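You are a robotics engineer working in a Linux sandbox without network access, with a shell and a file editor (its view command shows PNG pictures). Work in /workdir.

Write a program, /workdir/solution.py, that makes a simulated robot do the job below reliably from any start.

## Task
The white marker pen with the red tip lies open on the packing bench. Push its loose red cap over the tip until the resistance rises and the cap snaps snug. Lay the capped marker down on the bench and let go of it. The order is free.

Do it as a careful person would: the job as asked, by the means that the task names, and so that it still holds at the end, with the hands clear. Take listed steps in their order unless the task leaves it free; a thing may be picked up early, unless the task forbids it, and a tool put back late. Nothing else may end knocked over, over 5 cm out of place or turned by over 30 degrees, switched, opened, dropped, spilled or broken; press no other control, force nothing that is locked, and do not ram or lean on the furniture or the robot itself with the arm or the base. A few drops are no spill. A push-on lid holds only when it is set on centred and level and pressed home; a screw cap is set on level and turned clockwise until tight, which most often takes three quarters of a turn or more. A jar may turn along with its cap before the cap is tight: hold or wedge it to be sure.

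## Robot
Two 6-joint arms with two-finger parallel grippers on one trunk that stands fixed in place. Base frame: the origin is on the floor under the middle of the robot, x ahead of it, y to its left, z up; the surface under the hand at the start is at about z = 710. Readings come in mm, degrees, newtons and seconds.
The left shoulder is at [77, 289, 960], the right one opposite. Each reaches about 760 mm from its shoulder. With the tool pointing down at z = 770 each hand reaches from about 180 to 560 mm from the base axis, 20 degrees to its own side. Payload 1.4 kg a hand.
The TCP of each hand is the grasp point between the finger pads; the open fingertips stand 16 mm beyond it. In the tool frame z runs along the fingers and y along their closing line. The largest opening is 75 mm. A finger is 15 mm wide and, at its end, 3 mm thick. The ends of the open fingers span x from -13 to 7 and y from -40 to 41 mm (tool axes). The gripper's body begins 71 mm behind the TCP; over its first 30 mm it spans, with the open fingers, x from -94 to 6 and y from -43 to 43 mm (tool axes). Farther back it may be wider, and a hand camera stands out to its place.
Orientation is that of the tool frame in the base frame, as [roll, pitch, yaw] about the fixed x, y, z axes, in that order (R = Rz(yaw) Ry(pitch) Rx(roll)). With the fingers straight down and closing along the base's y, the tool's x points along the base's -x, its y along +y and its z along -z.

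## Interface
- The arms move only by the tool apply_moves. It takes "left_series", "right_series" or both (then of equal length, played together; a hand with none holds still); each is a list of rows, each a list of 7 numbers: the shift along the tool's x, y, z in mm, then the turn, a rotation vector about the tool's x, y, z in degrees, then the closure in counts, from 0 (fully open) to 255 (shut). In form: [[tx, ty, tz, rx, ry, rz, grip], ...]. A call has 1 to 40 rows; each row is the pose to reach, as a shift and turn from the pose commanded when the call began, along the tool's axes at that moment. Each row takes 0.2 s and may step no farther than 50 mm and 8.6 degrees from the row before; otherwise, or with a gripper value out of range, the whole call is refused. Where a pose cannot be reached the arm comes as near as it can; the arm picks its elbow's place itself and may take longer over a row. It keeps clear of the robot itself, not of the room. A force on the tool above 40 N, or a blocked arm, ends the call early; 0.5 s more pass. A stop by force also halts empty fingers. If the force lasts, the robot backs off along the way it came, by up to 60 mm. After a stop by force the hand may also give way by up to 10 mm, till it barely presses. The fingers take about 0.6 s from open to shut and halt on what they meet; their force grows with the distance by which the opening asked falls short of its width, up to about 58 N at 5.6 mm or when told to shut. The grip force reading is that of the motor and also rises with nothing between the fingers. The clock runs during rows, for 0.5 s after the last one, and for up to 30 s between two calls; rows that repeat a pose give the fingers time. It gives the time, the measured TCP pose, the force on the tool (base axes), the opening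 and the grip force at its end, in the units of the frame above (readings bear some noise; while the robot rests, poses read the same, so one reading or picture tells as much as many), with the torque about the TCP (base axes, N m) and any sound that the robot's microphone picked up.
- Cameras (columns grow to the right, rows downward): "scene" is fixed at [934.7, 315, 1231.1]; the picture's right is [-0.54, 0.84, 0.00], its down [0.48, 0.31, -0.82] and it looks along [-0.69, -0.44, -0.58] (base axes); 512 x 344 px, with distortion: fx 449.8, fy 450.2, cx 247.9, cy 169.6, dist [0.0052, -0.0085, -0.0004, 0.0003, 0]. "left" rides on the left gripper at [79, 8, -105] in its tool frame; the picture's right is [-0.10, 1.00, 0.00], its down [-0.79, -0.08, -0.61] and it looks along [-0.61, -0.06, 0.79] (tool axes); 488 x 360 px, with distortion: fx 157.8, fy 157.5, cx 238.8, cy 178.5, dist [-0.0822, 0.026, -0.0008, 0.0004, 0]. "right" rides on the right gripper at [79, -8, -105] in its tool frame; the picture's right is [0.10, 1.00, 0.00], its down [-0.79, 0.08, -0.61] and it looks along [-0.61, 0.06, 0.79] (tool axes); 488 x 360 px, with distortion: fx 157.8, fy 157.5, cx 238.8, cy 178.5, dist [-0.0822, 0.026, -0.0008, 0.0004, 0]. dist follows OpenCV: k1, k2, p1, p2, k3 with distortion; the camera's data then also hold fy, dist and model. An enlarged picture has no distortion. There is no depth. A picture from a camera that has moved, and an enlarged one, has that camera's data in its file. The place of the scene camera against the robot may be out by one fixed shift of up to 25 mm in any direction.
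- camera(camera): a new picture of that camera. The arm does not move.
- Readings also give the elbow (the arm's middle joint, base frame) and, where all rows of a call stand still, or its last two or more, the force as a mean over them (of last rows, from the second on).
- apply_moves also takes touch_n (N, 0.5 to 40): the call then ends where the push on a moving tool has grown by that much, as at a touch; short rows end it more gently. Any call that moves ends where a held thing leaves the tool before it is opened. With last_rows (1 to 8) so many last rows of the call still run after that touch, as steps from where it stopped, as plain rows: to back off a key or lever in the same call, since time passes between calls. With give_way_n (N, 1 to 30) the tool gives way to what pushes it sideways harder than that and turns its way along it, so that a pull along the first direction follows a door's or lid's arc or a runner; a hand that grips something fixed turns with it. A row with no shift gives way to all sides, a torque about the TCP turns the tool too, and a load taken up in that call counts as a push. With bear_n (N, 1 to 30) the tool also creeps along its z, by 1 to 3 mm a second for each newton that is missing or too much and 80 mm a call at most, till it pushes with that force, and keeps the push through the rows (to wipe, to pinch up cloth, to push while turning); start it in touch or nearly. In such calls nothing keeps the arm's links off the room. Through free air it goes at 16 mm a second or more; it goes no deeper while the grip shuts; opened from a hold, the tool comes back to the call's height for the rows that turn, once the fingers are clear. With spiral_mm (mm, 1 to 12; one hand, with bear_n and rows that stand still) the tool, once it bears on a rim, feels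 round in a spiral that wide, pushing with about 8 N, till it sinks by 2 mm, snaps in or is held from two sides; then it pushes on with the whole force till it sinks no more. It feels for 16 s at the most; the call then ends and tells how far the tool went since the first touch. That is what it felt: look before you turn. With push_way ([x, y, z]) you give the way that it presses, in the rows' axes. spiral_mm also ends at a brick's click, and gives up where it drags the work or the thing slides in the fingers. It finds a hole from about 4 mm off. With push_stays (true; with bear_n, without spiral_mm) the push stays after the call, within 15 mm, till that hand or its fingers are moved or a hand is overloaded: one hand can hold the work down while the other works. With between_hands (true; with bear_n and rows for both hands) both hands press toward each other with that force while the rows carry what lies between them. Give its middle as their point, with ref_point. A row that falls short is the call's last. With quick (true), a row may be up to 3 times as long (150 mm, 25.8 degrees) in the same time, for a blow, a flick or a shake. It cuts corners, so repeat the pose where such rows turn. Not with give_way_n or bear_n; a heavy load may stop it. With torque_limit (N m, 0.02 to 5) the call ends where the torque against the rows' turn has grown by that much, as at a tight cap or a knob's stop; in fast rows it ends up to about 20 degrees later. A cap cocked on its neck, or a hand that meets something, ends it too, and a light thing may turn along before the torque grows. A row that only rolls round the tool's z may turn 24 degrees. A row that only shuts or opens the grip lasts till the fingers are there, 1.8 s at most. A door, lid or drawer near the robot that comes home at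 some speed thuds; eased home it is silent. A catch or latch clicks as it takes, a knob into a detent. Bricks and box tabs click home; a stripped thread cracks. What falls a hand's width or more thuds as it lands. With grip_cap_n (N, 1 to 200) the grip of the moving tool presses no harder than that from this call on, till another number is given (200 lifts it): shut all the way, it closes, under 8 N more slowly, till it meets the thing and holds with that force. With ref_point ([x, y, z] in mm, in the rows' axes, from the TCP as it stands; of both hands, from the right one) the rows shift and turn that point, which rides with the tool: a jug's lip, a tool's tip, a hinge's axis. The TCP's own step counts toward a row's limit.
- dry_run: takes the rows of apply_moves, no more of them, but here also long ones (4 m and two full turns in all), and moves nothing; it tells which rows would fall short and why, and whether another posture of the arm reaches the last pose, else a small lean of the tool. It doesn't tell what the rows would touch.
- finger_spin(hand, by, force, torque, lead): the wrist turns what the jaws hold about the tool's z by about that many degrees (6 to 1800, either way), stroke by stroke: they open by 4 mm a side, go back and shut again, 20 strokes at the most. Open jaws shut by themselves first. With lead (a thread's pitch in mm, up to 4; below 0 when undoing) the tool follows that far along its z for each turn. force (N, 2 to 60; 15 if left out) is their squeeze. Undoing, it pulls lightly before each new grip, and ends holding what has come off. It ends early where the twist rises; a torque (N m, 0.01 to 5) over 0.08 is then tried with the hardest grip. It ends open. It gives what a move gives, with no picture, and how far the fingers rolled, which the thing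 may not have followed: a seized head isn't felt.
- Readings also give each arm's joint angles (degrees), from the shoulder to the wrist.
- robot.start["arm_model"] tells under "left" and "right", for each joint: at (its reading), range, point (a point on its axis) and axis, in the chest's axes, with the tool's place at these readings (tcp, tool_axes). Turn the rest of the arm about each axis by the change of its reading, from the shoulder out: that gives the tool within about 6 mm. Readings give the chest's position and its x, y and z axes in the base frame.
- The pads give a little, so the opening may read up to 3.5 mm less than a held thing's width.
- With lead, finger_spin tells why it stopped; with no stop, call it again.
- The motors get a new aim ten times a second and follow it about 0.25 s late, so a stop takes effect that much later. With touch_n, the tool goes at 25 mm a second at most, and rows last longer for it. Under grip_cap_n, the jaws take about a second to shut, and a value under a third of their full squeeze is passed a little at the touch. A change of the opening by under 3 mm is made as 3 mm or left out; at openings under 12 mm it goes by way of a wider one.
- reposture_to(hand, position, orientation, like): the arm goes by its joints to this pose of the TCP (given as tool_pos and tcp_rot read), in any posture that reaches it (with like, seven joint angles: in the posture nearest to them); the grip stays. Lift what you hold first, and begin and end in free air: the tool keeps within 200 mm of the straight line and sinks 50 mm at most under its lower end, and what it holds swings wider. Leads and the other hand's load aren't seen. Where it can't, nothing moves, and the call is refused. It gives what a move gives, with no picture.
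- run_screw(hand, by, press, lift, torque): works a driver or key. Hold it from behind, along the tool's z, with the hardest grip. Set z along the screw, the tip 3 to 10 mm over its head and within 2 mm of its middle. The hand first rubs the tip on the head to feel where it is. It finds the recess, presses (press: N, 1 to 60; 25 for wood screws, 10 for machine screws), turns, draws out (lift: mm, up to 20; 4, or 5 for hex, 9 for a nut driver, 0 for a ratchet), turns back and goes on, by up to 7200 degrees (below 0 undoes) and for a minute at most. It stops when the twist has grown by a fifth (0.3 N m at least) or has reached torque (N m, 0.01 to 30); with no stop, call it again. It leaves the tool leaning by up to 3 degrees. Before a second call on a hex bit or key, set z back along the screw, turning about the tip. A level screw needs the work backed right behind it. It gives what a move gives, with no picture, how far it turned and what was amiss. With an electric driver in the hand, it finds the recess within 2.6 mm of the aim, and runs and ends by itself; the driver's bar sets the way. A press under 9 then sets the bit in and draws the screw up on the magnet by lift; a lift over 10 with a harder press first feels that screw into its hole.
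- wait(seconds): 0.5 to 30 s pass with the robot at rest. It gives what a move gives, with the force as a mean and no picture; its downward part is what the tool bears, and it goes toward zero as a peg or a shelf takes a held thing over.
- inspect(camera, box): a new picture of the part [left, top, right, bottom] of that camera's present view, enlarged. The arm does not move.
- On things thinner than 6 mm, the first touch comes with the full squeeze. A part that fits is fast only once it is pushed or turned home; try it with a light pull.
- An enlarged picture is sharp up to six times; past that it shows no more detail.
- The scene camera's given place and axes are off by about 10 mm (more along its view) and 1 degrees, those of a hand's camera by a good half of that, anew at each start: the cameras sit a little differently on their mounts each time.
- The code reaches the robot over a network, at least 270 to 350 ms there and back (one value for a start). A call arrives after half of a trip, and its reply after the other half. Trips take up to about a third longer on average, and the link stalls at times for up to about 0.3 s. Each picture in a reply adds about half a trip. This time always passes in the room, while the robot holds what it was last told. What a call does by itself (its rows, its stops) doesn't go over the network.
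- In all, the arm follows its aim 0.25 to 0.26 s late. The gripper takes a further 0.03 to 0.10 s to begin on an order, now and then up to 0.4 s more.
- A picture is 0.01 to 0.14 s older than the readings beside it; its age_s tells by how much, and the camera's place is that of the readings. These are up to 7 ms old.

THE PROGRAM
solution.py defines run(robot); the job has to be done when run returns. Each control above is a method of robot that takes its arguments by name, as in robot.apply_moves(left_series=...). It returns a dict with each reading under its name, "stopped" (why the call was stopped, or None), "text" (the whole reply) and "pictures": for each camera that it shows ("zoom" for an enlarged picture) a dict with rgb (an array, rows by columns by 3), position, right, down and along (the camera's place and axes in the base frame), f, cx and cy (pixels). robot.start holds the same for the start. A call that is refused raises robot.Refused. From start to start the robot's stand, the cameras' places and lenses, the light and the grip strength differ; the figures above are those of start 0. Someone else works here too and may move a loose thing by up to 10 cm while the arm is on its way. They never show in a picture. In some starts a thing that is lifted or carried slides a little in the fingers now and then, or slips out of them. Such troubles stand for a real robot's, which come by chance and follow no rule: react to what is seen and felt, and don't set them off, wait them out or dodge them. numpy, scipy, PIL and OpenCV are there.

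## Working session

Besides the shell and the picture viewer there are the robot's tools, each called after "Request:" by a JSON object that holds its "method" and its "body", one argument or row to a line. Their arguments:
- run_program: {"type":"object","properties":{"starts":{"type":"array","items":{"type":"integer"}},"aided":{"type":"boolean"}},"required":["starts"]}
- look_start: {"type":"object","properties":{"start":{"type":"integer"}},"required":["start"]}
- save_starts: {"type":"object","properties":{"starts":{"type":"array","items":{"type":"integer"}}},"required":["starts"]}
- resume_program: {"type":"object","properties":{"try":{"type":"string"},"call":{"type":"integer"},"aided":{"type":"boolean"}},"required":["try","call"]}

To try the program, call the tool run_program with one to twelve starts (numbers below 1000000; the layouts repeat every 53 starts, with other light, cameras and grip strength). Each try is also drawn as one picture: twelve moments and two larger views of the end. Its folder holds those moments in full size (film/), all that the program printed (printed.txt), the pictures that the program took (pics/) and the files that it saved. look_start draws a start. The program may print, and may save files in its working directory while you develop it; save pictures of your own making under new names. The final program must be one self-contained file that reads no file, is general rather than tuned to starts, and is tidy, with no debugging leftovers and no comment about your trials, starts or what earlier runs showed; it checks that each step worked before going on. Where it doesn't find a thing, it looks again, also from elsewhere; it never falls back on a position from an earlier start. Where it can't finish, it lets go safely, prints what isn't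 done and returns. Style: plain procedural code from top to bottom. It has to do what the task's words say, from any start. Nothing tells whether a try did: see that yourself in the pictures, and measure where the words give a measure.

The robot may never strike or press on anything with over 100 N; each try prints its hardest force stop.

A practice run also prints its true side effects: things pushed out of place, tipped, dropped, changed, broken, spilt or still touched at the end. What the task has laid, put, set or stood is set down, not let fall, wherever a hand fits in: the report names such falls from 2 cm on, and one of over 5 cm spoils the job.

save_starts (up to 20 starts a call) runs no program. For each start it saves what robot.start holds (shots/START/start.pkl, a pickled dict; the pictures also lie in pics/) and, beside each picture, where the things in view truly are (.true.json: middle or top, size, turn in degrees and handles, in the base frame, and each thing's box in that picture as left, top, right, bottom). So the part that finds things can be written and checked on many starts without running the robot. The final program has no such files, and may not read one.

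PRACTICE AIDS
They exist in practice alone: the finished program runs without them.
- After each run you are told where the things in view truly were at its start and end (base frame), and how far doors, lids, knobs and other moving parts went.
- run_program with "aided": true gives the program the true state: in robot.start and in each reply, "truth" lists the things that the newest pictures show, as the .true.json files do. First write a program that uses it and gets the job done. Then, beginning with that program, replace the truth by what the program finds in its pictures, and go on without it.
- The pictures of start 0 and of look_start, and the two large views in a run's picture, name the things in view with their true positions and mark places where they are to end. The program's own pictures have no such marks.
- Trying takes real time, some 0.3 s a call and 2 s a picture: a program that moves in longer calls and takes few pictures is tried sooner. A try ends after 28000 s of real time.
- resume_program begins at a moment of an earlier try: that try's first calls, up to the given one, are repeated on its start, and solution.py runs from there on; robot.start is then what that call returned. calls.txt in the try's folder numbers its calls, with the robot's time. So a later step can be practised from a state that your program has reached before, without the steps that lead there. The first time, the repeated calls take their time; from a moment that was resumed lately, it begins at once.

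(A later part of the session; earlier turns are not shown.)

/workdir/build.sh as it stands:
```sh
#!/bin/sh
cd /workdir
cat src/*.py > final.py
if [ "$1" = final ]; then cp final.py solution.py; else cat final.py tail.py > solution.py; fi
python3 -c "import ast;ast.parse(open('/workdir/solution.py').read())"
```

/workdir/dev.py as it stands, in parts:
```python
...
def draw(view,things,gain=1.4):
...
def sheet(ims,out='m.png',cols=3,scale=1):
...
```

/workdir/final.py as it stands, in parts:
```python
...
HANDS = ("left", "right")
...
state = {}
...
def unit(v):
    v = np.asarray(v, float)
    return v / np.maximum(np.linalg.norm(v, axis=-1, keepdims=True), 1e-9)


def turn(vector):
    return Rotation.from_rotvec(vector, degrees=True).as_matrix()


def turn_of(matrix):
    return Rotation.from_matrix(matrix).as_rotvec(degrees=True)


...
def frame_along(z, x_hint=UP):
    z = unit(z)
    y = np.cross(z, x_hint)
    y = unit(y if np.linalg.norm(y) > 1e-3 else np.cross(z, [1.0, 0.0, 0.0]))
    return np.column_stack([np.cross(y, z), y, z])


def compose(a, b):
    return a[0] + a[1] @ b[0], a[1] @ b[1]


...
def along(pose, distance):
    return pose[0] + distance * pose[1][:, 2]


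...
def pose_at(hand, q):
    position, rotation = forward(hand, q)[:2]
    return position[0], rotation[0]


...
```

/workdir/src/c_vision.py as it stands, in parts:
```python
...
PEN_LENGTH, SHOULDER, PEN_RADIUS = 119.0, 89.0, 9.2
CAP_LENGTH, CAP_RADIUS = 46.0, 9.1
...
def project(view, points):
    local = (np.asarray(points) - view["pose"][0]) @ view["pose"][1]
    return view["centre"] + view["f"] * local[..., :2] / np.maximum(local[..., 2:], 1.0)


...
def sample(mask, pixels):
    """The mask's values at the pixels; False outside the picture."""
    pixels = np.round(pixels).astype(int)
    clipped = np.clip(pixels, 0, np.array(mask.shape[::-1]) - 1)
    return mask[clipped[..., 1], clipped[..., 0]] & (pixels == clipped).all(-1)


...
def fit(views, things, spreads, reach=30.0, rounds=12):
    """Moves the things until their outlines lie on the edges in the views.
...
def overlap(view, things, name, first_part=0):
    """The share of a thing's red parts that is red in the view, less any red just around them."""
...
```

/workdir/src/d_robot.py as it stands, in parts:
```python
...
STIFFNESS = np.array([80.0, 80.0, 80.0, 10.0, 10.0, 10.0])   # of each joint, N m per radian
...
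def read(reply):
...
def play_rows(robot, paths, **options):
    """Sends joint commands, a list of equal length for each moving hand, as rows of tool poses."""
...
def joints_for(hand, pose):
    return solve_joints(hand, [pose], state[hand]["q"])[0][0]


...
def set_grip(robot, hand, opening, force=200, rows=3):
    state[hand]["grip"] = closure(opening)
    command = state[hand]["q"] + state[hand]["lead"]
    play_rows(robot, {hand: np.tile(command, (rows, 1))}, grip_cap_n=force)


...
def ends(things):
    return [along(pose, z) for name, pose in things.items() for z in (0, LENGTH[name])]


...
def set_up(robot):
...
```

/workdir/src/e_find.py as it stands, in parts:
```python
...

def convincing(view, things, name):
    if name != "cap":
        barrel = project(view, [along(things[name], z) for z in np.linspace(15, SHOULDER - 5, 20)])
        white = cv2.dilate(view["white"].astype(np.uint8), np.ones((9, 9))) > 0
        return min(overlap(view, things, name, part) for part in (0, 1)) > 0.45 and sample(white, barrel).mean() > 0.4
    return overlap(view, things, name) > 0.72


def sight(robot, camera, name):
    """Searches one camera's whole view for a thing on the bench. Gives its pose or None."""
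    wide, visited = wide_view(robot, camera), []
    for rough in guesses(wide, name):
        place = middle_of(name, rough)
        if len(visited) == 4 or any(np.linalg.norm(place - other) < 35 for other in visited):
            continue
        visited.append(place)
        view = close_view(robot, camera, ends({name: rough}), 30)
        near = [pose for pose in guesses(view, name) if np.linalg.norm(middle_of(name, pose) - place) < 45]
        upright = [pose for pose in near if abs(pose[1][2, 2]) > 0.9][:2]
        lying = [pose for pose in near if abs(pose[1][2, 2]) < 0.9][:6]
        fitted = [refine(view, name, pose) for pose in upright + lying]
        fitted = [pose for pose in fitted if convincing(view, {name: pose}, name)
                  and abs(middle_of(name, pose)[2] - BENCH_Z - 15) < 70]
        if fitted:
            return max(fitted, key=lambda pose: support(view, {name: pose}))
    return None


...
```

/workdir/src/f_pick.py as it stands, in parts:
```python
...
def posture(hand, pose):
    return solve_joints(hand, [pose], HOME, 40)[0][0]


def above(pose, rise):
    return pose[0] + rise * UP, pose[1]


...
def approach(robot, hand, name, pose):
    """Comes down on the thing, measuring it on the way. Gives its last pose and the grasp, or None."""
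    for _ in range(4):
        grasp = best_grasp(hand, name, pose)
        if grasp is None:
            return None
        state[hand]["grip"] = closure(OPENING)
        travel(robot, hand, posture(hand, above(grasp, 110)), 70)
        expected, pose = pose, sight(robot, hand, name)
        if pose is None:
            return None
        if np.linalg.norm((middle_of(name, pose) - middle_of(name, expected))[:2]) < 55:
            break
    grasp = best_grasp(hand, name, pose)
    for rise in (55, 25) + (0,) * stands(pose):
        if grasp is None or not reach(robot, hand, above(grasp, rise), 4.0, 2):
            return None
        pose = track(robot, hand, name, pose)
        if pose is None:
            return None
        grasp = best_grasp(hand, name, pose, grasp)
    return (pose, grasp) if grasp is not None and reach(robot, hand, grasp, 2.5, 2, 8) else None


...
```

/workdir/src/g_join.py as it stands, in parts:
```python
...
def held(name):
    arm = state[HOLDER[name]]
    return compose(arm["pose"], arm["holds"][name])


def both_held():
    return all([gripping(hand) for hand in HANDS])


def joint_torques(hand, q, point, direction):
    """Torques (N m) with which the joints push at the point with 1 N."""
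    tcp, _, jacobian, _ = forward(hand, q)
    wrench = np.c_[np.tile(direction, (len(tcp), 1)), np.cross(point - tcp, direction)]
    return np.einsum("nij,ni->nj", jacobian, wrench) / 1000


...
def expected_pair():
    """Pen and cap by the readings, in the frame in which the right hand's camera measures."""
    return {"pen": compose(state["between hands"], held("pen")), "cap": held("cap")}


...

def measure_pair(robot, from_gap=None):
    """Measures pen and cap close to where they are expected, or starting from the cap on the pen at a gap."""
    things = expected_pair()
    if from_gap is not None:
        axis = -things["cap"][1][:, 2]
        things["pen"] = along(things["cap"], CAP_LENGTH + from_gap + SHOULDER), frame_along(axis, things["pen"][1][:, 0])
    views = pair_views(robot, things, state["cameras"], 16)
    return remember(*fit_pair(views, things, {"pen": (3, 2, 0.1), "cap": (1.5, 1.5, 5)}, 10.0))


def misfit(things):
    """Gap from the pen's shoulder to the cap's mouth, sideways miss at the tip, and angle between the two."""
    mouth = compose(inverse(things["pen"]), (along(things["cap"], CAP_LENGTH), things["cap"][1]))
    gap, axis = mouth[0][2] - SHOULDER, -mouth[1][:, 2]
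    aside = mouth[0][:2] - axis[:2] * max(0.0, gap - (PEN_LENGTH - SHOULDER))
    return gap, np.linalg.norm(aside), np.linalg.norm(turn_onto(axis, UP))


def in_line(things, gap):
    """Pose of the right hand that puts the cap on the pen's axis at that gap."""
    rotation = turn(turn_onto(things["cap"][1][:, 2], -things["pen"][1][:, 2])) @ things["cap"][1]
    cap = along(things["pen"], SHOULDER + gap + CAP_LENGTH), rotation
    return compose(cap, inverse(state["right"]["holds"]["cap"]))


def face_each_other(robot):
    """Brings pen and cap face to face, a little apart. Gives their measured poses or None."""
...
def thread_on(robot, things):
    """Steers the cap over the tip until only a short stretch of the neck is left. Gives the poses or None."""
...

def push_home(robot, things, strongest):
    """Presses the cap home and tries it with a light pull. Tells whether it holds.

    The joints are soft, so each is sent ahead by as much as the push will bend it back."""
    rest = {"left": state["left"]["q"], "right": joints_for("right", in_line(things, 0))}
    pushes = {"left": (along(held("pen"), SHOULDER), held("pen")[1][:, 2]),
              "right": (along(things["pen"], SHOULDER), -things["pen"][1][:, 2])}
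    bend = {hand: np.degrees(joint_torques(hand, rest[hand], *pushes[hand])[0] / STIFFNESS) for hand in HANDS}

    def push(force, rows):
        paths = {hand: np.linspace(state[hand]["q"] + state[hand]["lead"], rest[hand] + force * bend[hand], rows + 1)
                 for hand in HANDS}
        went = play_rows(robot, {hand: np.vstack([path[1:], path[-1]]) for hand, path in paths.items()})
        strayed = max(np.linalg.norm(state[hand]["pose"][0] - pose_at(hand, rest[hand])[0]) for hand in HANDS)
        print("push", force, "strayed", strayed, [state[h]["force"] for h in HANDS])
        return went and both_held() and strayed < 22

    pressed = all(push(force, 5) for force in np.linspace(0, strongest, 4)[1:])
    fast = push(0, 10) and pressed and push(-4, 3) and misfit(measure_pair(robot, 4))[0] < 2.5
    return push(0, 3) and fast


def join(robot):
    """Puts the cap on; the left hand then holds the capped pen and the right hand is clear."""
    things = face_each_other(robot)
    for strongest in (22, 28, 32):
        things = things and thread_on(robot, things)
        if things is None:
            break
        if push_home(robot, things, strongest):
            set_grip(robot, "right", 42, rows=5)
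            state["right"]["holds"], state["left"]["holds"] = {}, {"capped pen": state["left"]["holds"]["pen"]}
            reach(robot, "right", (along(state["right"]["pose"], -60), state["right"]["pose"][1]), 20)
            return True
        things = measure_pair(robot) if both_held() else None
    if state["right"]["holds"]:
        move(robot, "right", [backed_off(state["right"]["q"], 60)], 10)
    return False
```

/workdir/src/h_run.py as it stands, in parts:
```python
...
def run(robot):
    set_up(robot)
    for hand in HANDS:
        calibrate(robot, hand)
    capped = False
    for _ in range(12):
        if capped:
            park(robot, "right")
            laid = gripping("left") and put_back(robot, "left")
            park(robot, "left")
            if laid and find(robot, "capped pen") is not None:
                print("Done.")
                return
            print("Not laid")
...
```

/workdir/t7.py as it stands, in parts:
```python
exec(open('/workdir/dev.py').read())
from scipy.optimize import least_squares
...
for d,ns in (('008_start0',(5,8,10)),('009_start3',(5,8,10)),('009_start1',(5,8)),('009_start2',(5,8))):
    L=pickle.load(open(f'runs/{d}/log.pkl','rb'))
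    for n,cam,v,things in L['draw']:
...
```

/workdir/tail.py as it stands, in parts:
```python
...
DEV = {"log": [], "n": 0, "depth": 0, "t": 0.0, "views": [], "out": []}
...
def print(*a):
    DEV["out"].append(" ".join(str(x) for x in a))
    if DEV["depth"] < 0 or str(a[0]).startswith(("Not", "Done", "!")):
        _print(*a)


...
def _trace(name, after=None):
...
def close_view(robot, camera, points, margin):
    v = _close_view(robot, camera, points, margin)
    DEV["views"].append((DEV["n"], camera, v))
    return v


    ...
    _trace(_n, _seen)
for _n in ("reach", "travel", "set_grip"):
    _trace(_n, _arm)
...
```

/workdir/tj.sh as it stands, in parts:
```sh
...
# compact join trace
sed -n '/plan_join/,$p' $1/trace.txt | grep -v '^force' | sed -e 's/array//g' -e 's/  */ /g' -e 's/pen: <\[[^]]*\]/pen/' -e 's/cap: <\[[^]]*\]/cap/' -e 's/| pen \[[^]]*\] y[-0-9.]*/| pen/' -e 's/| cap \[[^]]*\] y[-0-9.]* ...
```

Request:
{"method": "run_program", "body": {
  "starts": [3,4,5,6],
  "aided": true
}}

```text
start 3: the program ran to its end; ended at 721 s after 384 calls; force stops 2, the hardest at 43 N; side effects: red marker is still touched; red marker/cap is still touched; picture: runs/010_start3/film.png
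truly, at the start (base frame, mm): marker pen middle [651.0, -10.0, 719.0], turned 180.0 degrees; packing bench top [890.0, -105.0, 710.0], turned 180.0 degrees; marker cap middle [490.0, 29.0, 733.0], turned 180.0 degrees; paper strip middle [433.0, -315.0, 711.0], its own corners [[438.0, -296.0, 710.0], [423.0, -333.0, 710.0], [428.0, -335.0, 710.0], [443.0, -298.0, 710.0]], 100% lying open; fragile label middle [315.0, -401.0, 713.0], turned -169.0 degrees; sheet end middle [359.0, -422.0, 712.0], turned to 0.0 degrees (shut -120.0, open 120.0); small carton middle [453.0, -424.0, 755.0], turned -180.0 degrees; fragile label middle [225.0, -419.0, 713.0], turned -169.0 degrees; label sheet middle [276.0, -439.0, 712.0], turned -169.0 degrees; label sheet middle [271.0, -438.0, 712.0], turned -176.0 degrees; fragile label middle [318.0, -464.0, 712.0], turned -176.0 degrees; sheet end middle [186.0, -444.0, 712.0], turned to 0.0 degrees (shut -120.0, open 120.0); label sheet middle [274.0, -469.0, 711.0], turned -2.0 degrees; sheet end middle [193.0, -456.0, 712.0], turned to 0.0 degrees (shut -120.0, open 120.0); label sheet middle [284.0, -474.0, 710.0], turned -1.0 degrees; sheet end middle [359.0, -472.0, 711.0], turned to 0.0 degrees (shut -120.0, open 120.0)
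truly, at the end (base frame, mm): marker pen middle [402.0, 65.0, 767.0], turned -147.0 degrees; packing bench top [890.0, -105.0, 710.0], turned 180.0 degrees; marker cap middle [437.0, -45.0, 790.0], turned 80.0 degrees; paper strip middle [433.0, -315.0, 711.0], its own corners [[438.0, -296.0, 710.0], [423.0, -333.0, 710.0], [428.0, -335.0, 710.0], [443.0, -298.0, 710.0]], 100% lying open; small carton middle [453.0, -424.0, 755.0], turned -180.0 degrees; fragile label middle [315.0, -401.0, 713.0], turned -169.0 degrees; sheet end middle [359.0, -422.0, 712.0], turned to 0.0 degrees (shut -120.0, open 120.0); small carton middle [572.0, -420.0, 755.0], turned 179.0 degrees; label sheet middle [276.0, -439.0, 712.0], turned -169.0 degrees; label sheet middle [271.0, -438.0, 712.0], turned -176.0 degrees; fragile label middle [225.0, -419.0, 713.0], turned -169.0 degrees
truly, parts that move: sheet end turns from -120 (shut) to 120 (open) degrees: 0 at the start, 0 to 0 on the way, 0 at the end; sheet end turns from -120 (shut) to 120 (open) degrees: 0 at the start, 0 to 0 on the way, 0 at the end; sheet end turns from -120 (shut) to 120 (open) degrees: 0 at the start, 0 to 0 on the way, 0 at the end; sheet end turns from -120 (shut) to 120 (open) degrees: 0 at the start, 0 to 0 on the way, 0 at the end; sheet end turns from -120 (shut) to 120 (open) degrees: -0 at the start, -0 to -0 on the way, -0 at the end; packing carton right flap turns from -90 (shut) to 60 (open) degrees: 5 at the start, 5 to 5 on the way, 5 at the end; sheet end turns from -120 (shut) to 120 (open) degrees: 0 at the start, 0 to 0 on the way, 0 at the end; packing carton front flap turns from -90 (shut) to 60 (open) degrees: 6 at the start, 6 to 6 on the way, 6 at the end
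! not joined
! call 123 STOPPED stopped in row 4 (right hand): the force on the tool passed its limit at 43 N (the readings are from after the stop); the commanded pose is now the measured one
! not joined
! not joined
! call 177 STOPPED stopped in row 6 (left hand): the arm was blocked; the commanded pose is now the measured one
! call 182 STOPPED stopped in row 6 (left hand): the arm was blocked; the commanded pose is now the measured one
! not joined
! call 224 STOPPED stopped in row 4 (right hand): the arm was blocked (hand on something outside); the commanded pose is now the measured one
! not joined
! not joined
! call 296 STOPPED stopped in row 4 (right hand): the force on the tool passed its limit at 40 N (the readings are from after the stop); the commanded pose is now the measured one
! not joined
! not joined
! not joined
! not joined
Not done.
calls 384 t 721.2 real 702

start 4: the program ran to its end; ended at 243 s after 118 calls; force stops 0; side effects: red marker/cap is still touched; picture: runs/010_start4/film.png
truly, at the start (base frame, mm): marker pen middle [601.0, 40.0, 719.0], turned 180.0 degrees; marker cap middle [440.0, 79.0, 733.0], turned 180.0 degrees; paper strip middle [383.0, -265.0, 711.0], its own corners [[388.0, -246.0, 710.0], [373.0, -283.0, 710.0], [378.0, -285.0, 710.0], [393.0, -248.0, 710.0]], 100% lying open; fragile label middle [265.0, -351.0, 713.0], turned -169.0 degrees; small carton middle [403.0, -374.0, 755.0], turned -180.0 degrees; sheet end middle [309.0, -372.0, 712.0], turned to 0.0 degrees (shut -120.0, open 120.0); sheet end middle [306.0, -382.0, 712.0], turned to 0.0 degrees (shut -120.0, open 120.0); fragile label middle [175.0, -369.0, 713.0], turned -169.0 degrees; label sheet middle [226.0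, -389.0, 712.0], turned -169.0 degrees; label sheet middle [221.0, -388.0, 712.0], turned -176.0 degrees; small carton middle [522.0, -370.0, 755.0], turned 179.0 degrees; fragile label middle [268.0, -414.0, 712.0], turned -176.0 degrees; sheet end middle [309.0, -422.0, 711.0], turned to 0.0 degrees (shut -120.0, open 120.0); sheet end middle [319.0, -426.0, 710.0], turned to -0.0 degrees (shut -120.0, open 120.0); label sheet middle [224.0, -419.0, 711.0], turned -2.0 degrees; label sheet middle [234.0, -424.0, 710.0], turned -1.0 degrees
truly, at the end (base frame, mm): marker pen middle [601.0, 40.0, 719.0], turned 180.0 degrees; packing bench top [840.0, -55.0, 710.0], turned 180.0 degrees; marker cap middle [401.0, -130.0, 784.0], turned 169.0 degrees; paper strip middle [383.0, -265.0, 711.0], its own corners [[388.0, -246.0, 710.0], [373.0, -283.0, 710.0], [378.0, -285.0, 710.0], [393.0, -248.0, 710.0]], 100% lying open; small carton middle [403.0, -374.0, 755.0], turned -180.0 degrees; sheet end middle [309.0, -372.0, 712.0], turned to 0.0 degrees (shut -120.0, open 120.0); fragile label middle [265.0, -351.0, 713.0], turned -169.0 degrees; small carton middle [522.0, -370.0, 755.0], turned 179.0 degrees; label sheet middle [226.0, -389.0, 712.0], turned -169.0 degrees; label sheet middle [221.0, -388.0, 712.0], turned -176.0 degrees; small carton middle [634.0, -371.0, 755.0], turned 179.0 degrees; fragile label middle [175.0, -369.0, 713.0], turned -169.0 degrees; label sheet middle [234.0, -424.0, 710.0], turned -1.0 degrees; label sheet middle [224.0, -419.0, 711.0], turned -2.0 degrees; fragile label middle [268.0, -450.0, 711.0], turned -2.0 degrees; sheet end middle [136.0, -394.0, 712.0], turned to 0.0 degrees (shut -120.0, open 120.0)
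truly, parts that move: sheet end turns from -120 (shut) to 120 (open) degrees: 0 at the start, 0 to 0 on the way, 0 at the end; sheet end turns from -120 (shut) to 120 (open) degrees: 0 at the start, 0 to 0 on the way, 0 at the end; sheet end turns from -120 (shut) to 120 (open) degrees: 0 at the start, 0 to 0 on the way, 0 at the end; sheet end turns from -120 (shut) to 120 (open) degrees: -0 at the start, -0 to -0 on the way, -0 at the end; packing carton right flap turns from -90 (shut) to 60 (open) degrees: 5 at the start, 5 to 5 on the way, 5 at the end; sheet end turns from -120 (shut) to 120 (open) degrees: 0 at the start, 0 to 0 on the way, 0 at the end; sheet end turns from -120 (shut) to 120 (open) degrees: 0 at the start, 0 to 0 on the way, 0 at the end
! pen not picked
! pen not picked
! pen not picked
! pen not picked
! pen not picked
! pen not picked
! pen not picked
! pen not picked
! pen not picked
! pen not picked
! pen not picked
Not done.
calls 118 t 243.2 real 173

start 5: the program ran to its end; ended at 236 s after 107 calls; force stops 0; side effects: red marker/cap is still touched; picture: runs/010_start5/film.png
truly, at the start (base frame, mm): marker pen middle [601.0, -10.0, 719.0], turned 180.0 degrees; packing bench top [840.0, -105.0, 710.0], turned 180.0 degrees; marker cap middle [440.0, 29.0, 733.0], turned 180.0 degrees; paper strip middle [383.0, -315.0, 711.0], its own corners [[388.0, -296.0, 710.0], [373.0, -333.0, 710.0], [378.0, -335.0, 710.0], [393.0, -298.0, 710.0]], 100% lying open; fragile label middle [265.0, -401.0, 713.0], turned -169.0 degrees; small carton middle [403.0, -424.0, 755.0], turned -180.0 degrees; sheet end middle [309.0, -422.0, 712.0], turned to 0.0 degrees (shut -120.0, open 120.0); sheet end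 middle [306.0, -432.0, 712.0], turned to 0.0 degrees (shut -120.0, open 120.0); fragile label middle [175.0, -419.0, 713.0], turned -169.0 degrees; label sheet middle [226.0, -439.0, 712.0], turned -169.0 degrees; label sheet middle [221.0, -438.0, 712.0], turned -176.0 degrees; small carton middle [522.0, -420.0, 755.0], turned 179.0 degrees
truly, at the end (base frame, mm): marker pen middle [601.0, -10.0, 719.0], turned 180.0 degrees; packing bench top [840.0, -105.0, 710.0], turned 180.0 degrees; marker cap middle [401.0, -128.0, 783.0], turned 170.0 degrees; paper strip middle [383.0, -315.0, 711.0], its own corners [[388.0, -296.0, 710.0], [373.0, -333.0, 710.0], [378.0, -335.0, 710.0], [393.0, -298.0, 710.0]], 100% lying open; small carton middle [403.0, -424.0, 755.0], turned -180.0 degrees; fragile label middle [265.0, -401.0, 713.0], turned -169.0 degrees; small carton middle [522.0, -420.0, 755.0], turned 179.0 degrees; label sheet middle [226.0, -439.0, 712.0], turned -169.0 degrees; label sheet middle [221.0, -438.0, 712.0], turned -176.0 degrees; fragile label middle [175.0, -419.0, 713.0], turned -169.0 degrees; small carton middle [634.0, -421.0, 755.0], turned 179.0 degrees; sheet end middle [136.0, -444.0, 712.0], turned to 0.0 degrees (shut -120.0, open 120.0); sheet end middle [143.0, -456.0, 712.0], turned to 0.0 degrees (shut -120.0, open 120.0); fragile label middle [177.0, -497.0, 711.0], turned -2.0 degrees
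truly, parts that move: sheet end turns from -120 (shut) to 120 (open) degrees: 0 at the start, 0 to 0 on the way, 0 at the end; sheet end turns from -120 (shut) to 120 (open) degrees: 0 at the start, 0 to 0 on the way, 0 at the end; sheet end turns from -120 (shut) to 120 (open) degrees: 0 at the start, 0 to 0 on the way, 0 at the end; sheet end turns from -120 (shut) to 120 (open) degrees: 0 at the start, 0 to 0 on the way, 0 at the end; packing carton right flap turns from -90 (shut) to 60 (open) degrees: 5 at the start, 5 to 5 on the way, 5 at the end; packing carton front flap turns from -90 (shut) to 60 (open) degrees: 6 at the start, 6 to 6 on the way, 6 at the end
! pen not picked
! pen not picked
! pen not picked
! pen not picked
! pen not picked
! pen not picked
! pen not picked
! pen not picked
! pen not picked
! pen not picked
! pen not picked
Not done.
calls 107 t 235.9 real 165

start 6: the program ran to its end; ended at 536 s after 244 calls; force stops 0; side effects: none; picture: runs/010_start6/film.png
truly, at the start (base frame, mm): marker pen middle [651.0, -10.0, 719.0], turned 180.0 degrees; packing bench top [890.0, -105.0, 710.0], turned 180.0 degrees; paper strip middle [433.0, -315.0, 711.0], its own corners [[438.0, -296.0, 710.0], [423.0, -333.0, 710.0], [428.0, -335.0, 710.0], [443.0, -298.0, 710.0]], 100% lying open; marker cap middle [490.0, 29.0, 733.0], turned 180.0 degrees; fragile label middle [315.0, -401.0, 713.0], turned -169.0 degrees; small carton middle [453.0, -424.0, 755.0], turned -180.0 degrees; sheet end middle [359.0, -422.0, 712.0], turned to 0.0 degrees (shut -120.0, open 120.0); sheet end middle [356.0, -432.0, 712.0], turned to 0.0 degrees (shut -120.0, open 120.0); label sheet middle [276.0, -439.0, 712.0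], turned -169.0 degrees; fragile label middle [225.0, -419.0, 713.0], turned -169.0 degrees; label sheet middle [271.0, -438.0, 712.0], turned -176.0 degrees; small carton middle [572.0, -420.0, 755.0], turned 179.0 degrees; fragile label middle [318.0, -464.0, 712.0], turned -176.0 degrees; sheet end middle [359.0, -472.0, 711.0], turned to 0.0 degrees (shut -120.0, open 120.0); sheet end middle [369.0, -476.0, 710.0], turned to -0.0 degrees (shut -120.0, open 120.0); label sheet middle [274.0, -469.0, 711.0], turned -2.0 degrees
truly, at the end (base frame, mm): marker pen middle [658.0, -10.0, 719.0], turned 25.0 degrees; packing bench top [890.0, -105.0, 710.0], turned 180.0 degrees; fragile label middle [315.0, -401.0, 713.0], turned -169.0 degrees; paper strip middle [433.0, -315.0, 711.0], its own corners [[438.0, -296.0, 710.0], [423.0, -333.0, 710.0], [428.0, -335.0, 710.0], [443.0, -298.0, 710.0]], 100% lying open; fragile label middle [225.0, -419.0, 713.0], turned -169.0 degrees; sheet end middle [359.0, -422.0, 712.0], turned to 0.0 degrees (shut -120.0, open 120.0); label sheet middle [276.0, -439.0, 712.0], turned -169.0 degrees; label sheet middle [271.0, -438.0, 712.0], turned -176.0 degrees; sheet end middle [356.0, -432.0, 712.0], turned to 0.0 degrees (shut -120.0, open 120.0); small carton middle [453.0, -424.0, 755.0], turned -180.0 degrees; fragile label middle [318.0, -464.0, 712.0], turned -176.0 degrees; label sheet middle [274.0, -469.0, 711.0], turned -2.0 degrees; sheet end middle [186.0, -444.0, 712.0], turned to 0.0 degrees (shut -120.0, open 120.0); label sheet middle [284.0, -474.0, 710.0], turned -1.0 degrees; sheet end middle [193.0, -456.0, 712.0], turned to 0.0 degrees (shut -120.0, open 120.0); sheet end middle [359.0, -472.0, 711.0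], turned to 0.0 degrees (shut -120.0, open 120.0)
truly, parts that move: sheet end turns from -120 (shut) to 120 (open) degrees: 0 at the start, 0 to 0 on the way, 0 at the end; sheet end turns from -120 (shut) to 120 (open) degrees: 0 at the start, 0 to 0 on the way, 0 at the end; sheet end turns from -120 (shut) to 120 (open) degrees: 0 at the start, 0 to 0 on the way, 0 at the end; sheet end turns from -120 (shut) to 120 (open) degrees: -0 at the start, -0 to -0 on the way, -0 at the end; packing carton right flap turns from -90 (shut) to 60 (open) degrees: 5 at the start, 5 to 5 on the way, 5 at the end; packing carton front flap turns from -90 (shut) to 60 (open) degrees: 6 at the start, 6 to 6 on the way, 6 at the end; sheet end turns from -120 (shut) to 120 (open) degrees: 0 at the start, 0 to 0 on the way, 0 at the end; sheet end turns from -120 (shut) to 120 (open) degrees: 0 at the start, 0 to 0 on the way, 0 at the end
! pen not picked
! pen not picked
! call 88 STOPPED stopped in row 6 (left hand): the arm was blocked; the commanded pose is now the measured one
! call 95 STOPPED stopped in row 6 (left hand): the arm was blocked; the commanded pose is now the measured one
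! not joined
! call 115 STOPPED stopped in row 6 (right hand): the arm was blocked (hand on something outside); the commanded pose is now the measured one
! not joined
! call 141 STOPPED stopped in row 6 (left hand): the arm was blocked; the commanded pose is now the measured one
! call 150 STOPPED stopped in row 6 (left hand): the arm was blocked; the commanded pose is now the measured one
! not joined
! call 188 STOPPED stopped in row 6 (left hand): the arm was blocked; the commanded pose is now the measured one
! call 196 STOPPED stopped in row 6 (left hand): the arm was blocked; the commanded pose is now the measured one
! not joined
Done.
calls 244 t 534.4 real 456
```

```bash
cd /workdir && cat > tc.sh <<'E'
#!/bin/sh
# compact trace: tc.sh dir from to
awk -v a=$2 -v b=$3 '{ if (match($0,/\[[0-9]+ t/)) n=substr($0,RSTART+1,RLENGTH-3)+0; if (n>=a && n<=b) print }' $1/trace.txt | sed -e 's/array//g' -e 's/  */ /g' -e 's/pen: <\[[^]]*\]/pen/' -e 's/cap: <\[[^]]*\]/cap/' -e 's/| pen \[[^]]*\] y[-0-9.]*/| pen/' -e 's/| cap \[[^]]*\] y[-0-9.]*/cap/' -e 's/measure_pair ->//' -e 's/-> True//' -e 's/\[ /[/g' | cut -c1-${4:-190}
E
chmod +x tc.sh; ./tc.sh runs/010_start4 17 30 150; echo; ./tc.sh runs/010_start6 52 100; python3 - <<'E'
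exec(open('/workdir/dev.py').read())
ims=[]
for d,ns in (('010_start4',range(19,28)),('010_start5',range(19,26)),('010_start6',range(19,34))):
    L=pickle.load(open(f'runs/{d}/log.pkl','rb'))
    for n,cam,v,things in L['draw']:
        if n in ns and cam=='left':
            im=draw(v,things); cv2.putText(im,'%s %d %s'%(d[4:],n,cam),(5,20),0,.7,(0,255,255),2); ims.append(im)
sheet(ims,cols=4,scale=.75)
E
```

```text
 [17 t29] reach right 10  q [44.2 66.3 51.3 45.7 92.4 13.8] F [-5.7 -5.8 -1.5] w 17.0 err [-2.3 -0.6 -6.3] [-0.7 0.8 0.1]
[17 t29] pick_up cap  
[18 t32] travel right 35  q [26.7 29.2 116. 14.2 92.1 6.4] F [3.2 2.7 -1.3] w 17.0
 [20 t32] sight scene pen -> <[601.9 85.6 730.7] az-90.9 el1.3> ov 0.96 sup 112/148 | pen t90 cap t3
 [21 t39] travel left 70  q [17.5 64.1 44.1 42.3 51.2 -47.5] F [-13.6 4.1 -1.3] w 54.0
 [23 t39] sight left pen -> <[615.7 88.3 721.7] az-92.6 el1.0> ov 0.60 sup 63/75 | pen t90 cap t3
 [25 t45] reach left 4.0 2  q [17.8 66.3 54.2 27.2 53.4 -51.1] F [-6.6 2. 0.7] w 54.0 err [0.4 -0.2 1. ] [-0. 0.1 0.1]
 [26 t45] track left pen -> <[610.2 88.5 722.7] az-92.7 el0.6> ov 0.96 sup 101/152 | pen t90 cap t3
 [27 t47] reach left 4.0 2  q [18.1 67.9 57.5 22.1 53.7 -51.2] F [0.9 0.7 2.3] w 54.0 err [2.1 -1.4 2.8] [-0.2 -0.3 0. ]
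 [28 t47] track left pen -> None | pen t90 cap t3
[28 t47] pick_up pen -> False 
! pen not picked
[29 t54] travel left 70  q [6.1 -14.8 128.4 46.9 85.1 -13.4] F [2.4 -0.6 1.1] w 54.0

 [52 t103] track left pen -> <[650.1 39.7 725. ] az-87.6 el2.3> ov 0.96 sup 123/165 | pen t90 cap t3
 [54 t108] reach left 2.5 2 8  q [24.2 77.1 46.7 10.7 68.9 -33.9] F [-8. 4.4 3.6] w 54.0 err [-0.2 -1.4 3.2] [-0.1 0.1 -0. ]
 [55 t111] set_grip left 0 200 8 -> None q [24.2 77.3 46.4 10.4 69.2 -34. ] F [0.4 -0.2 2.3] w 16.6
 [57 t114] reach left 10  q [24.3 73.8 46.1 14.5 69.3 -33.9] F [-0.4 -0.2 -1.4] w 16.6 err [0.2 -0.3 1.2] [0.1 0.3 0.1]
[57 t114] pick_up pen  
 [57 t114] plan_join -> {left: [19.8 34.1 126.2 -16.4 42.8 -30.8], right: [19.5 56.9 91. 24. 36.5 83. ]} 
 [58 t123] travel right 35  q [6.8 58.9 79.3 50.9 36.9 61.9] F [-4.4 0.6 1.2] w 17.0
 [59 t128] travel left 30  q [19.9 34.3 126.3 -17.2 43.2 -30.6] F [3.1 -1.7 -2.3] w 16.6
 [62 t130] search_pair -> {pen az-71.1 el9.5>, cap az109.1 el-17.4>} ov 0.79 0.83 sup 110/202 MISFIT (83.2 11.6 7.9) | pen t80 cap t73 TRUEGAP 85.3
 [64 t141] reach right 1.5 2 8  q [13.6 63.2 87. 30.2 28.6 74.2] F [0.7 -0.1 0.5] w 17.0 err [-1.2 0.4 -0.4] [-0.1 0.5 -0.1]
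 [66 t141]  {pen az-71.5 el9.1>, cap az109.2 el-9.1>} ov 0.85 0.80 sup 134/295 MISFIT (50.7 2.4 0.7) | pen t80 cap t81 TRUEGAP 50.3
 [67 t146] reach right 1.5 2 8  q [15.3 62.9 89.1 24.2 28.6 78.9] F [4.6 -0.8 -2.5] w 17.0 err [-0.2 0.1 -1.2] [0. 0.1 0.1]
 [69 t146]  {pen az-71.5 el9.1>, cap az108.7 el-8.7>} ov 0.85 0.80 sup 142/301 MISFIT (38.2 1.8 0.4) | pen t80 cap t81 TRUEGAP 37.5
 [70 t151] reach right 1.5 1 8  q [17.8 62.3 90.9 18.7 28.8 84.2] F [4.3 -0.9 -2.5] w 17.0 err [-0.5 0.9 1.2] [0.3 0.3 0.2]
 [72 t151]  {pen az-71.4 el9.2>, cap az108.8 el-8.6>} ov 0.82 0.79 sup 107/265 MISFIT (22.3 2.0 0.6) | pen t80 cap t81 TRUEGAP 18.1
 [73 t156] reach right 1.5 1 8  q [19.3 61.8 92.2 14.2 29.9 88. ] F [1. -0.9 -1.8] w 17.0 err [1. -1.1 0.9] [-0.1 -0.2 -0.4]
 [75 t156]  {pen az-71.4 el8.7>, cap az108.5 el-8.6>} ov 0.82 0.79 sup 99/291 MISFIT (10.6 0.0 0.2) | pen t80 cap t81 TRUEGAP 7.5
 [75 t156] thread_on -> {pen az-71.4 el8.7>, cap az108.5 el-8.6>} 
push 7.333333333333333 strayed 3.2710851656249043 [([-4.6, 6.2, -2.3]), ([1.3, -8.9, 2. ])]
push 14.666666666666666 strayed 5.529013875454518 [([-3.1, 12.4, -5. ]), ([5.7, -13.2, 2.6])]
push 22.0 strayed 8.001249238852093 [([-7.3, 18.7, -5.9]), ([3.7, -19. , 3.2])]
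push 0 strayed 2.869036975164701 [([1.5, 0.8, -0.7]), ([-0.4, -0.5, 0.3])]
push -4 strayed 4.031292361423735 [([1.8, -1.8, 0.4]), ([-4. , 1.6, -0.3])]
 [82 t170] measure_pair 4 -> {pen az-71.9 el8.3>, cap az108.5 el-8.2>} ov 0.87 0.79 sup 106/292 MISFIT (2.6 0.1 0.4) | pen t81 cap t80 TRUEGAP 0.2
push 0 strayed 1.5748026759306208 [([1.3, 0. , -0.7]), ([1.5, 0.1, -1.4])]
 [83 t176] push_home 22 -> False 
 [85 t176]  {pen az-71.6 el8.5>, cap az108.9 el-7.9>} ov 0.87 0.79 sup 105/312 MISFIT (-2.4 0.2 0.8) | pen t80 cap t80 TRUEGAP 0.2
 [85 t176] thread_on -> {pen az-71.6 el8.5>, cap az108.9 el-7.9>} 
push 9.333333333333334 strayed 4.155197504195001 [([-1.4, 7.1, -2.5]), ([2.9, -6.9, -0.8])]
push 18.666666666666668 strayed 6.200164722222979 [([-5.9, 15.6, -5. ]), ([8.7, -13.8, 1.2])]
! call 88 STOPPED stopped in row 6 (left hand): the arm was blocked; the commanded pose is now the measured one
push 28.0 strayed 4.05884418502999 [([-1.5, 1.8, 0. ]), ([1. , -1.6, 0.8])]
push 0 strayed 2.1453279952782744 [([-1.7, 1.3, 2.2]), ([2.5, 0.3, -1.5])]
push 0 strayed 2.068151609006241 [([-2.7, 0.3, 0.9]), ([2.7, -0.1, -1.6])]
 [90 t191] push_home 28 -> False 
 [92 t191]  {pen az-71.2 el7.5>, cap az108.5 el-8.3>} ov 0.88 0.81 sup 112/271 MISFIT (-0.8 0.3 0.8) | pen t80 cap t80 TRUEGAP -0.1
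 [92 t191] thread_on -> {pen az-71.2 el7.5>, cap az108.5 el-8.3>} 
push 10.666666666666666 strayed 5.6692151013053795 [([-0.1, 10.8, -3. ]), ([0.4, -10.4, 4.1])]
push 21.333333333333332 strayed 9.484197369553362 [([-7.4, 19.3, -3.2]), ([7.3, -20.2, 1.8])]
! call 95 STOPPED stopped in row 6 (left hand): the arm was blocked; the commanded pose is now the measured one
push 32.0 strayed 7.589371994303084 [([-3.4, 4. , 0.9]), ([1.6, -2.7, 1.4])]
push 0 strayed 4.987641811174732 [([-2.9, 1.3, 1.6]), ([-0.2, -2.2, 2.8])]
push 0 strayed 4.987641811174732 [([-3.2, 1.6, 1.6]), ([-0.2, -1.5, 2. ])]
 [97 t207] push_home 32 -> False 
 [99 t207]  {pen az-71.1 el8.2>, cap az108.5 el-9.0>} ov 0.87 0.79 sup 95/252 MISFIT (-1.9 0.2 0.9) | pen t79 cap t79 TRUEGAP 0.1
[100 t213] join -> False 
! not joined
 [100 t213] plan_join -> {left: [17. 41.9 109.3 -4.8 41.1 -34.3], right: [17. 66.8 70.1 34.2 34.6 77.4]} 
```

View /workdir/m.png

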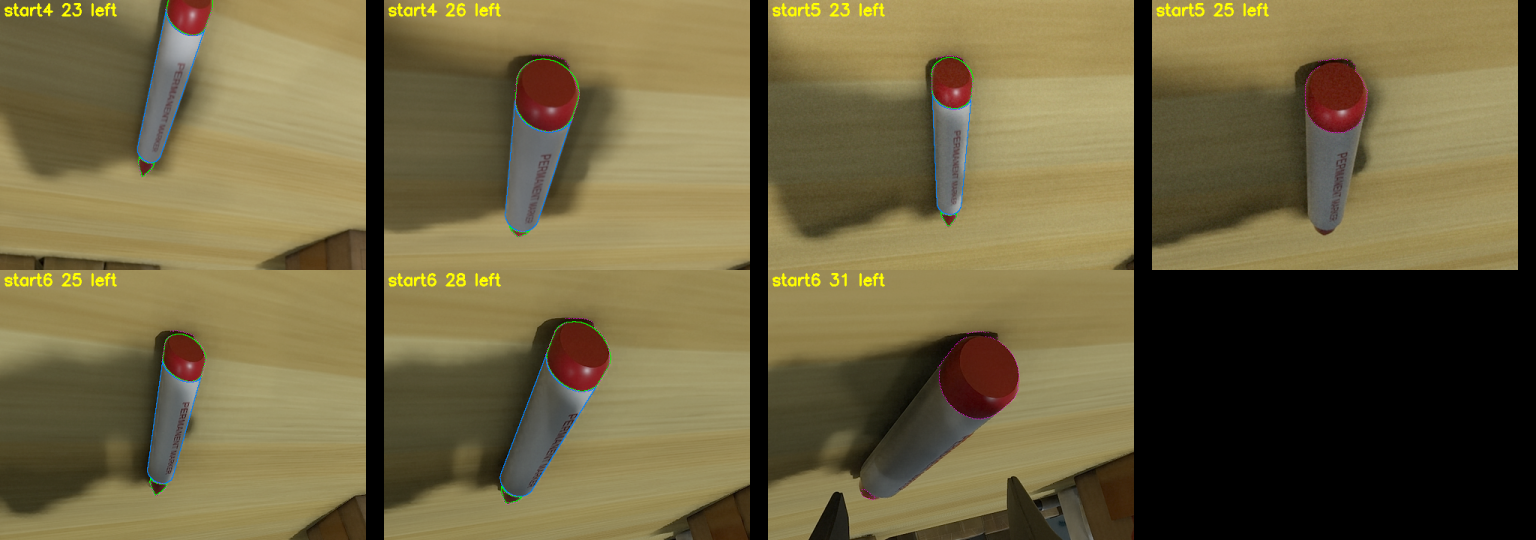

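```bash
cd /workdir && ./tc.sh runs/010_start3 36 62 170 | grep -v reach | head -24; python3 - <<'E'
exec(open('/workdir/dev.py').read())
ims=[]
for d,ns in (('010_start6',(71,72,74,75,81,82)),):
    L=pickle.load(open(f'runs/{d}/log.pkl','rb'))
    for n,cam,v,things in L['draw']:
        if n in ns:
            im=draw(v,things); cv2.putText(im,'%s %d %s'%(d[4:],n,cam),(5,20),0,.7,(0,255,255),2); ims.append(im)
sheet(ims[::2]+ims[1::2],cols=3,scale=1)
E
```

```text
 [37 t76] search_pair -> {pen az-71.1 el0.9>, cap az109.5 el-15.9>} ov 0.78 0.91 sup 136/195 MISFIT (72.9 5.5 15.0) | pen t82 cap t69 TRUEGAP 75.6
 [41 t88]  {pen az-71.3 el1.3>, cap az109.3 el-0.1>} ov 0.80 0.85 sup 164/244 MISFIT (48.1 4.1 1.3) | pen t82 cap t84 TRUEGAP 48.5
 [45 t94]  {pen az-71.4 el1.7>, cap az108.7 el-1.6>} ov 0.79 0.85 sup 159/245 MISFIT (39.3 2.7 0.2) | pen t82 cap t84 TRUEGAP 37.1
 [48 t98]  {pen az-71.4 el1.8>, cap az108.7 el-1.8>} ov 0.79 0.85 sup 158/282 MISFIT (38.4 0.7 0.0) | pen t82 cap t83 TRUEGAP 36.7
 [51 t103]  {pen az-70.8 el2.7>, cap az108.3 el-2.0>} ov 0.82 0.85 sup 143/223 MISFIT (21.1 1.2 1.1) | pen t82 cap t83 TRUEGAP 17.9
 [54 t108]  {pen az-70.7 el3.1>, cap az109.0 el-3.0>} ov 0.83 0.85 sup 138/250 MISFIT (11.4 0.5 0.3) | pen t82 cap t83 TRUEGAP 8.9
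 [54 t108] thread_on -> {pen az-70.7 el3.1>, cap az109.0 el-3.0>} 
push 7.333333333333333 strayed 3.7054010603166767 [([-2. , 5.3, -3.4]), ([6.2, -8.1, -0.7])]
push 14.666666666666666 strayed 5.5353405395248565 [([-6.3, 12.6, -3.1]), ([5. , -12.7, 0.3])]
push 22.0 strayed 8.046115920024755 [([-6.8, 18.4, -4.5]), ([7.8, -19.5, 0.5])]
push 0 strayed 2.653309095453379 [([1.6, 1.2, 0.5]), ([-2.5, -1.4, 1.8])]
push -4 strayed 4.104610128974025 [([1.5, -2.4, 1. ]), ([-3.7, 1.5, 1.3])]
 [61 t121] measure_pair 4 -> {pen az-70.8 el3.0>, cap az109.2 el-4.0>} ov 0.87 0.84 sup 134/236 MISFIT (3.0 0.1 1.0) | pen t82 cap t82 TRUEGAP -0.3
push 0 strayed 2.709246112133179 [([-0.8, 1. , 0.1]), ([-2. , -0.7, 0.7])]
 [62 t125] push_home 22 -> False 
```

View /workdir/m.png

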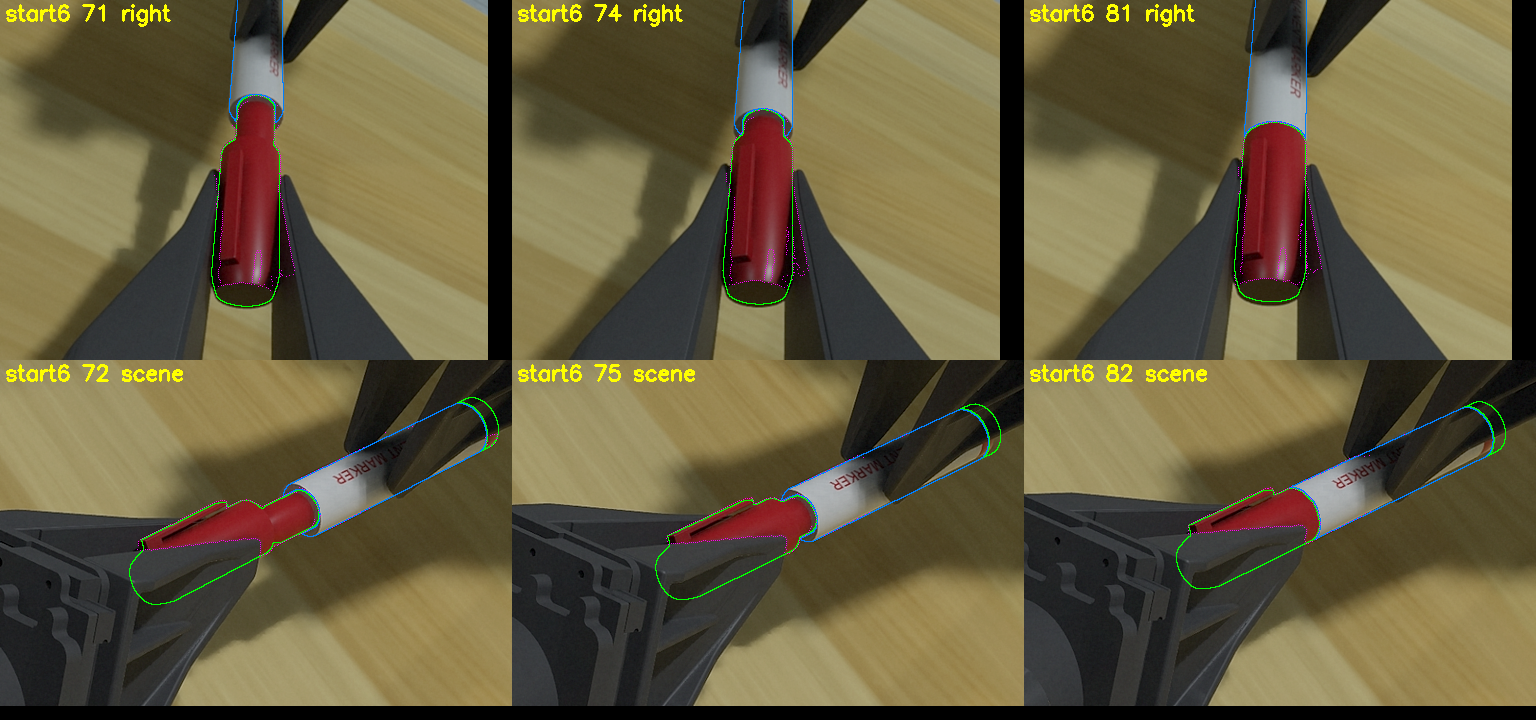

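```bash
cd /workdir && cat > t8.py <<'E'
exec(open('/workdir/dev.py').read())
for d in ('010_start6','009_start1'):
    L=pickle.load(open(f'runs/{d}/log.pkl','rb'))
    class R: start=L['start']
    set_up(R)
    cmd={h:state[h]['pose'] for h in HANDS}
    for n,name,kw,r in L['log']:
        if name!='apply_moves' or n>100: continue
        before={h:state[h]['pose'] for h in HANDS}
        read(r)
        for h in HANDS:
            if h+'_series' in kw:
                s=np.array(kw[h+'_series']); cmd[h]=compose(cmd[h],(s[-1,:3],turn(s[-1,3:6])))
        if len([k for k in kw if 'series' in k])==2:
            e=np.linalg.norm(cmd['left'][0]-state['left']['pose'][0])
            if e>45: print(d,n,bool(r['stopped']),round(e),np.linalg.norm(turn_of(cmd['left'][1]@state['left']['pose'][1].T)).round(1))
        if r['stopped']: cmd={h:state[h]['pose'] for h in HANDS}
E
python3 t8.py
python3 - <<'E'
import os
os.chdir('/workdir')
def rep(a,b):
    global s
    assert s.count(a)==1,(s.count(a),a)
    s=s.replace(a,b)
s=open('src/e_find.py').read()
a=s.index('def convincing'); b=s.index('def sight')
s=s[:a]+'''def convincing(view, things, name):
    if name == "cap":
        return overlap(view, things, name) > 0.65
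    barrel = project(view, [along(things[name], z) for z in np.linspace(15, SHOULDER - 5, 20)])
    white = cv2.dilate(view["white"].astype(np.uint8), np.ones((9, 9))) > 0
    return overlap(view, things, name) > (0.55 if name == "pen" else 0.7) and sample(white, barrel).mean() > 0.4


'''+s[b:]
open('src/e_find.py','w').write(s)
s=open('src/f_pick.py').read()
rep('posture(hand, above(grasp, 110)), 70)','posture(hand, above((along(grasp, -40), grasp[1]), 65)), 60)')
open('src/f_pick.py','w').write(s)
s=open('src/g_join.py').read()
rep('''def measure_pair(robot, from_gap=None):
    """Measures pen and cap close to where they are expected, or starting from the cap on the pen at a gap."""
    things = expected_pair()
    if from_gap is not None:
        axis = -things["cap"][1][:, 2]
        things["pen"] = along(things["cap"], CAP_LENGTH + from_gap + SHOULDER), frame_along(axis, things["pen"][1][:, 0])
''','''def measure_pair(robot):
    """Measures pen and cap close to where they are expected."""
    things = expected_pair()
''')
rep('''def misfit(things):''','''def closed_up(robot):
    """Whether the white barrel shows right at the cap's mouth, with no red neck between them."""
    cap = held("cap")
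    view = close_view(robot, "right", ends({"cap": cap}), 16)
    cap = fit([view], {"cap": cap}, {"cap": (1.0, 1.0, 5)}, 4.0, 6)[0]["cap"]
    axis = cap[1][:, 2]
    facing = unit(np.cross(np.cross(axis, view["pose"][0] - cap[0]), axis))
    pixels = project(view, [along(cap, CAP_LENGTH + z) + CAP_RADIUS * facing for z in np.linspace(1, 9, 17)])
    state["views"] = [view]
    print("  closed_up red", sample(view["red"], pixels).astype(int), "white", sample(view["white"], pixels).astype(int))
    return not sample(view["red"], pixels[:4]).all() and sample(view["white"], pixels).mean() > 0.3


def misfit(things):''')
a=s.index('def push_home'); b=s.index('            set_grip(robot, "right", 42')
s=s[:a]+'''def push_home(robot, things):
    """Presses the cap home and tries it with a light pull. Tells whether it holds.

    The joints are soft, so each is sent ahead by as much as the push will bend it back."""
    rest = {"left": state["left"]["q"], "right": joints_for("right", in_line(things, 0))}
    pushes = {"left": (along(held("pen"), SHOULDER), held("pen")[1][:, 2]),
              "right": (along(things["pen"], SHOULDER), -things["pen"][1][:, 2])}
    bend = {hand: np.degrees(joint_torques(hand, rest[hand], *pushes[hand])[0] / STIFFNESS) for hand in HANDS}

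    def push(force, rows):
        paths = {hand: np.linspace(state[hand]["q"] + state[hand]["lead"], rest[hand] + force * bend[hand], rows + 1)
                 for hand in HANDS}
        went = play_rows(robot, {hand: np.vstack([path[1:], path[-1]]) for hand, path in paths.items()})
        strayed = max(np.linalg.norm(state[hand]["pose"][0] - pose_at(hand, rest[hand])[0]) for hand in HANDS)
        print("push", force, "strayed %.1f" % strayed, [state[h]["force"] for h in HANDS], both_held() and "gap %.1f" % misfit(expected_pair())[0])
        return went and both_held() and strayed < 22

    for force in (7, 15, 22):
        if not push(force, 5):
            break
    fast = False
    if push(0, 10):
        gap = misfit(expected_pair())[0]
        fast = push(-5, 4) and misfit(expected_pair())[0] < gap + 8 and closed_up(robot)
    return push(0, 3) and fast


def join(robot):
    """Puts the cap on; the left hand then holds the capped pen and the right hand is clear."""
    things = face_each_other(robot)
    for _ in range(3):
        things = things and thread_on(robot, things)
        if things is None:
            break
        if push_home(robot, things):
'''+s[b:]
open('src/g_join.py','w').write(s)
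s=open('src/h_run.py').read()
rep('range(12)','range(7)')
open('src/h_run.py','w').write(s)
s=open('tail.py').read()
rep('''for _n in ("reach", "travel"''','''_trace("closed_up", lambda a, r, views: DEV.setdefault("draw", []).append((*views[0], None)) or "TRUEGAP %.1f" % (np.linalg.norm(np.array(DEV["pen"]["centre"]) - DEV["cap"]["centre"]) - 52.5 if "pen" in DEV else -99))
for _n in ("reach", "travel"''')
open('tail.py','w').write(s)
E
./build.sh
```

```text
010_start6 77 False 85 19.2
010_start6 78 False 125 28.8
010_start6 86 False 56 12.5
010_start6 87 False 108 24.7
010_start6 88 True 166 39.4
010_start6 93 False 59 13.2
010_start6 94 False 117 27.0
010_start6 95 True 179 43.2
009_start1 69 False 50 12.0
009_start1 72 False 60 14.2
009_start1 75 False 69 16.6
009_start1 78 False 78 19.0
009_start1 81 False 116 28.2
009_start1 84 False 49 11.6
009_start1 96 False 55 12.9
```

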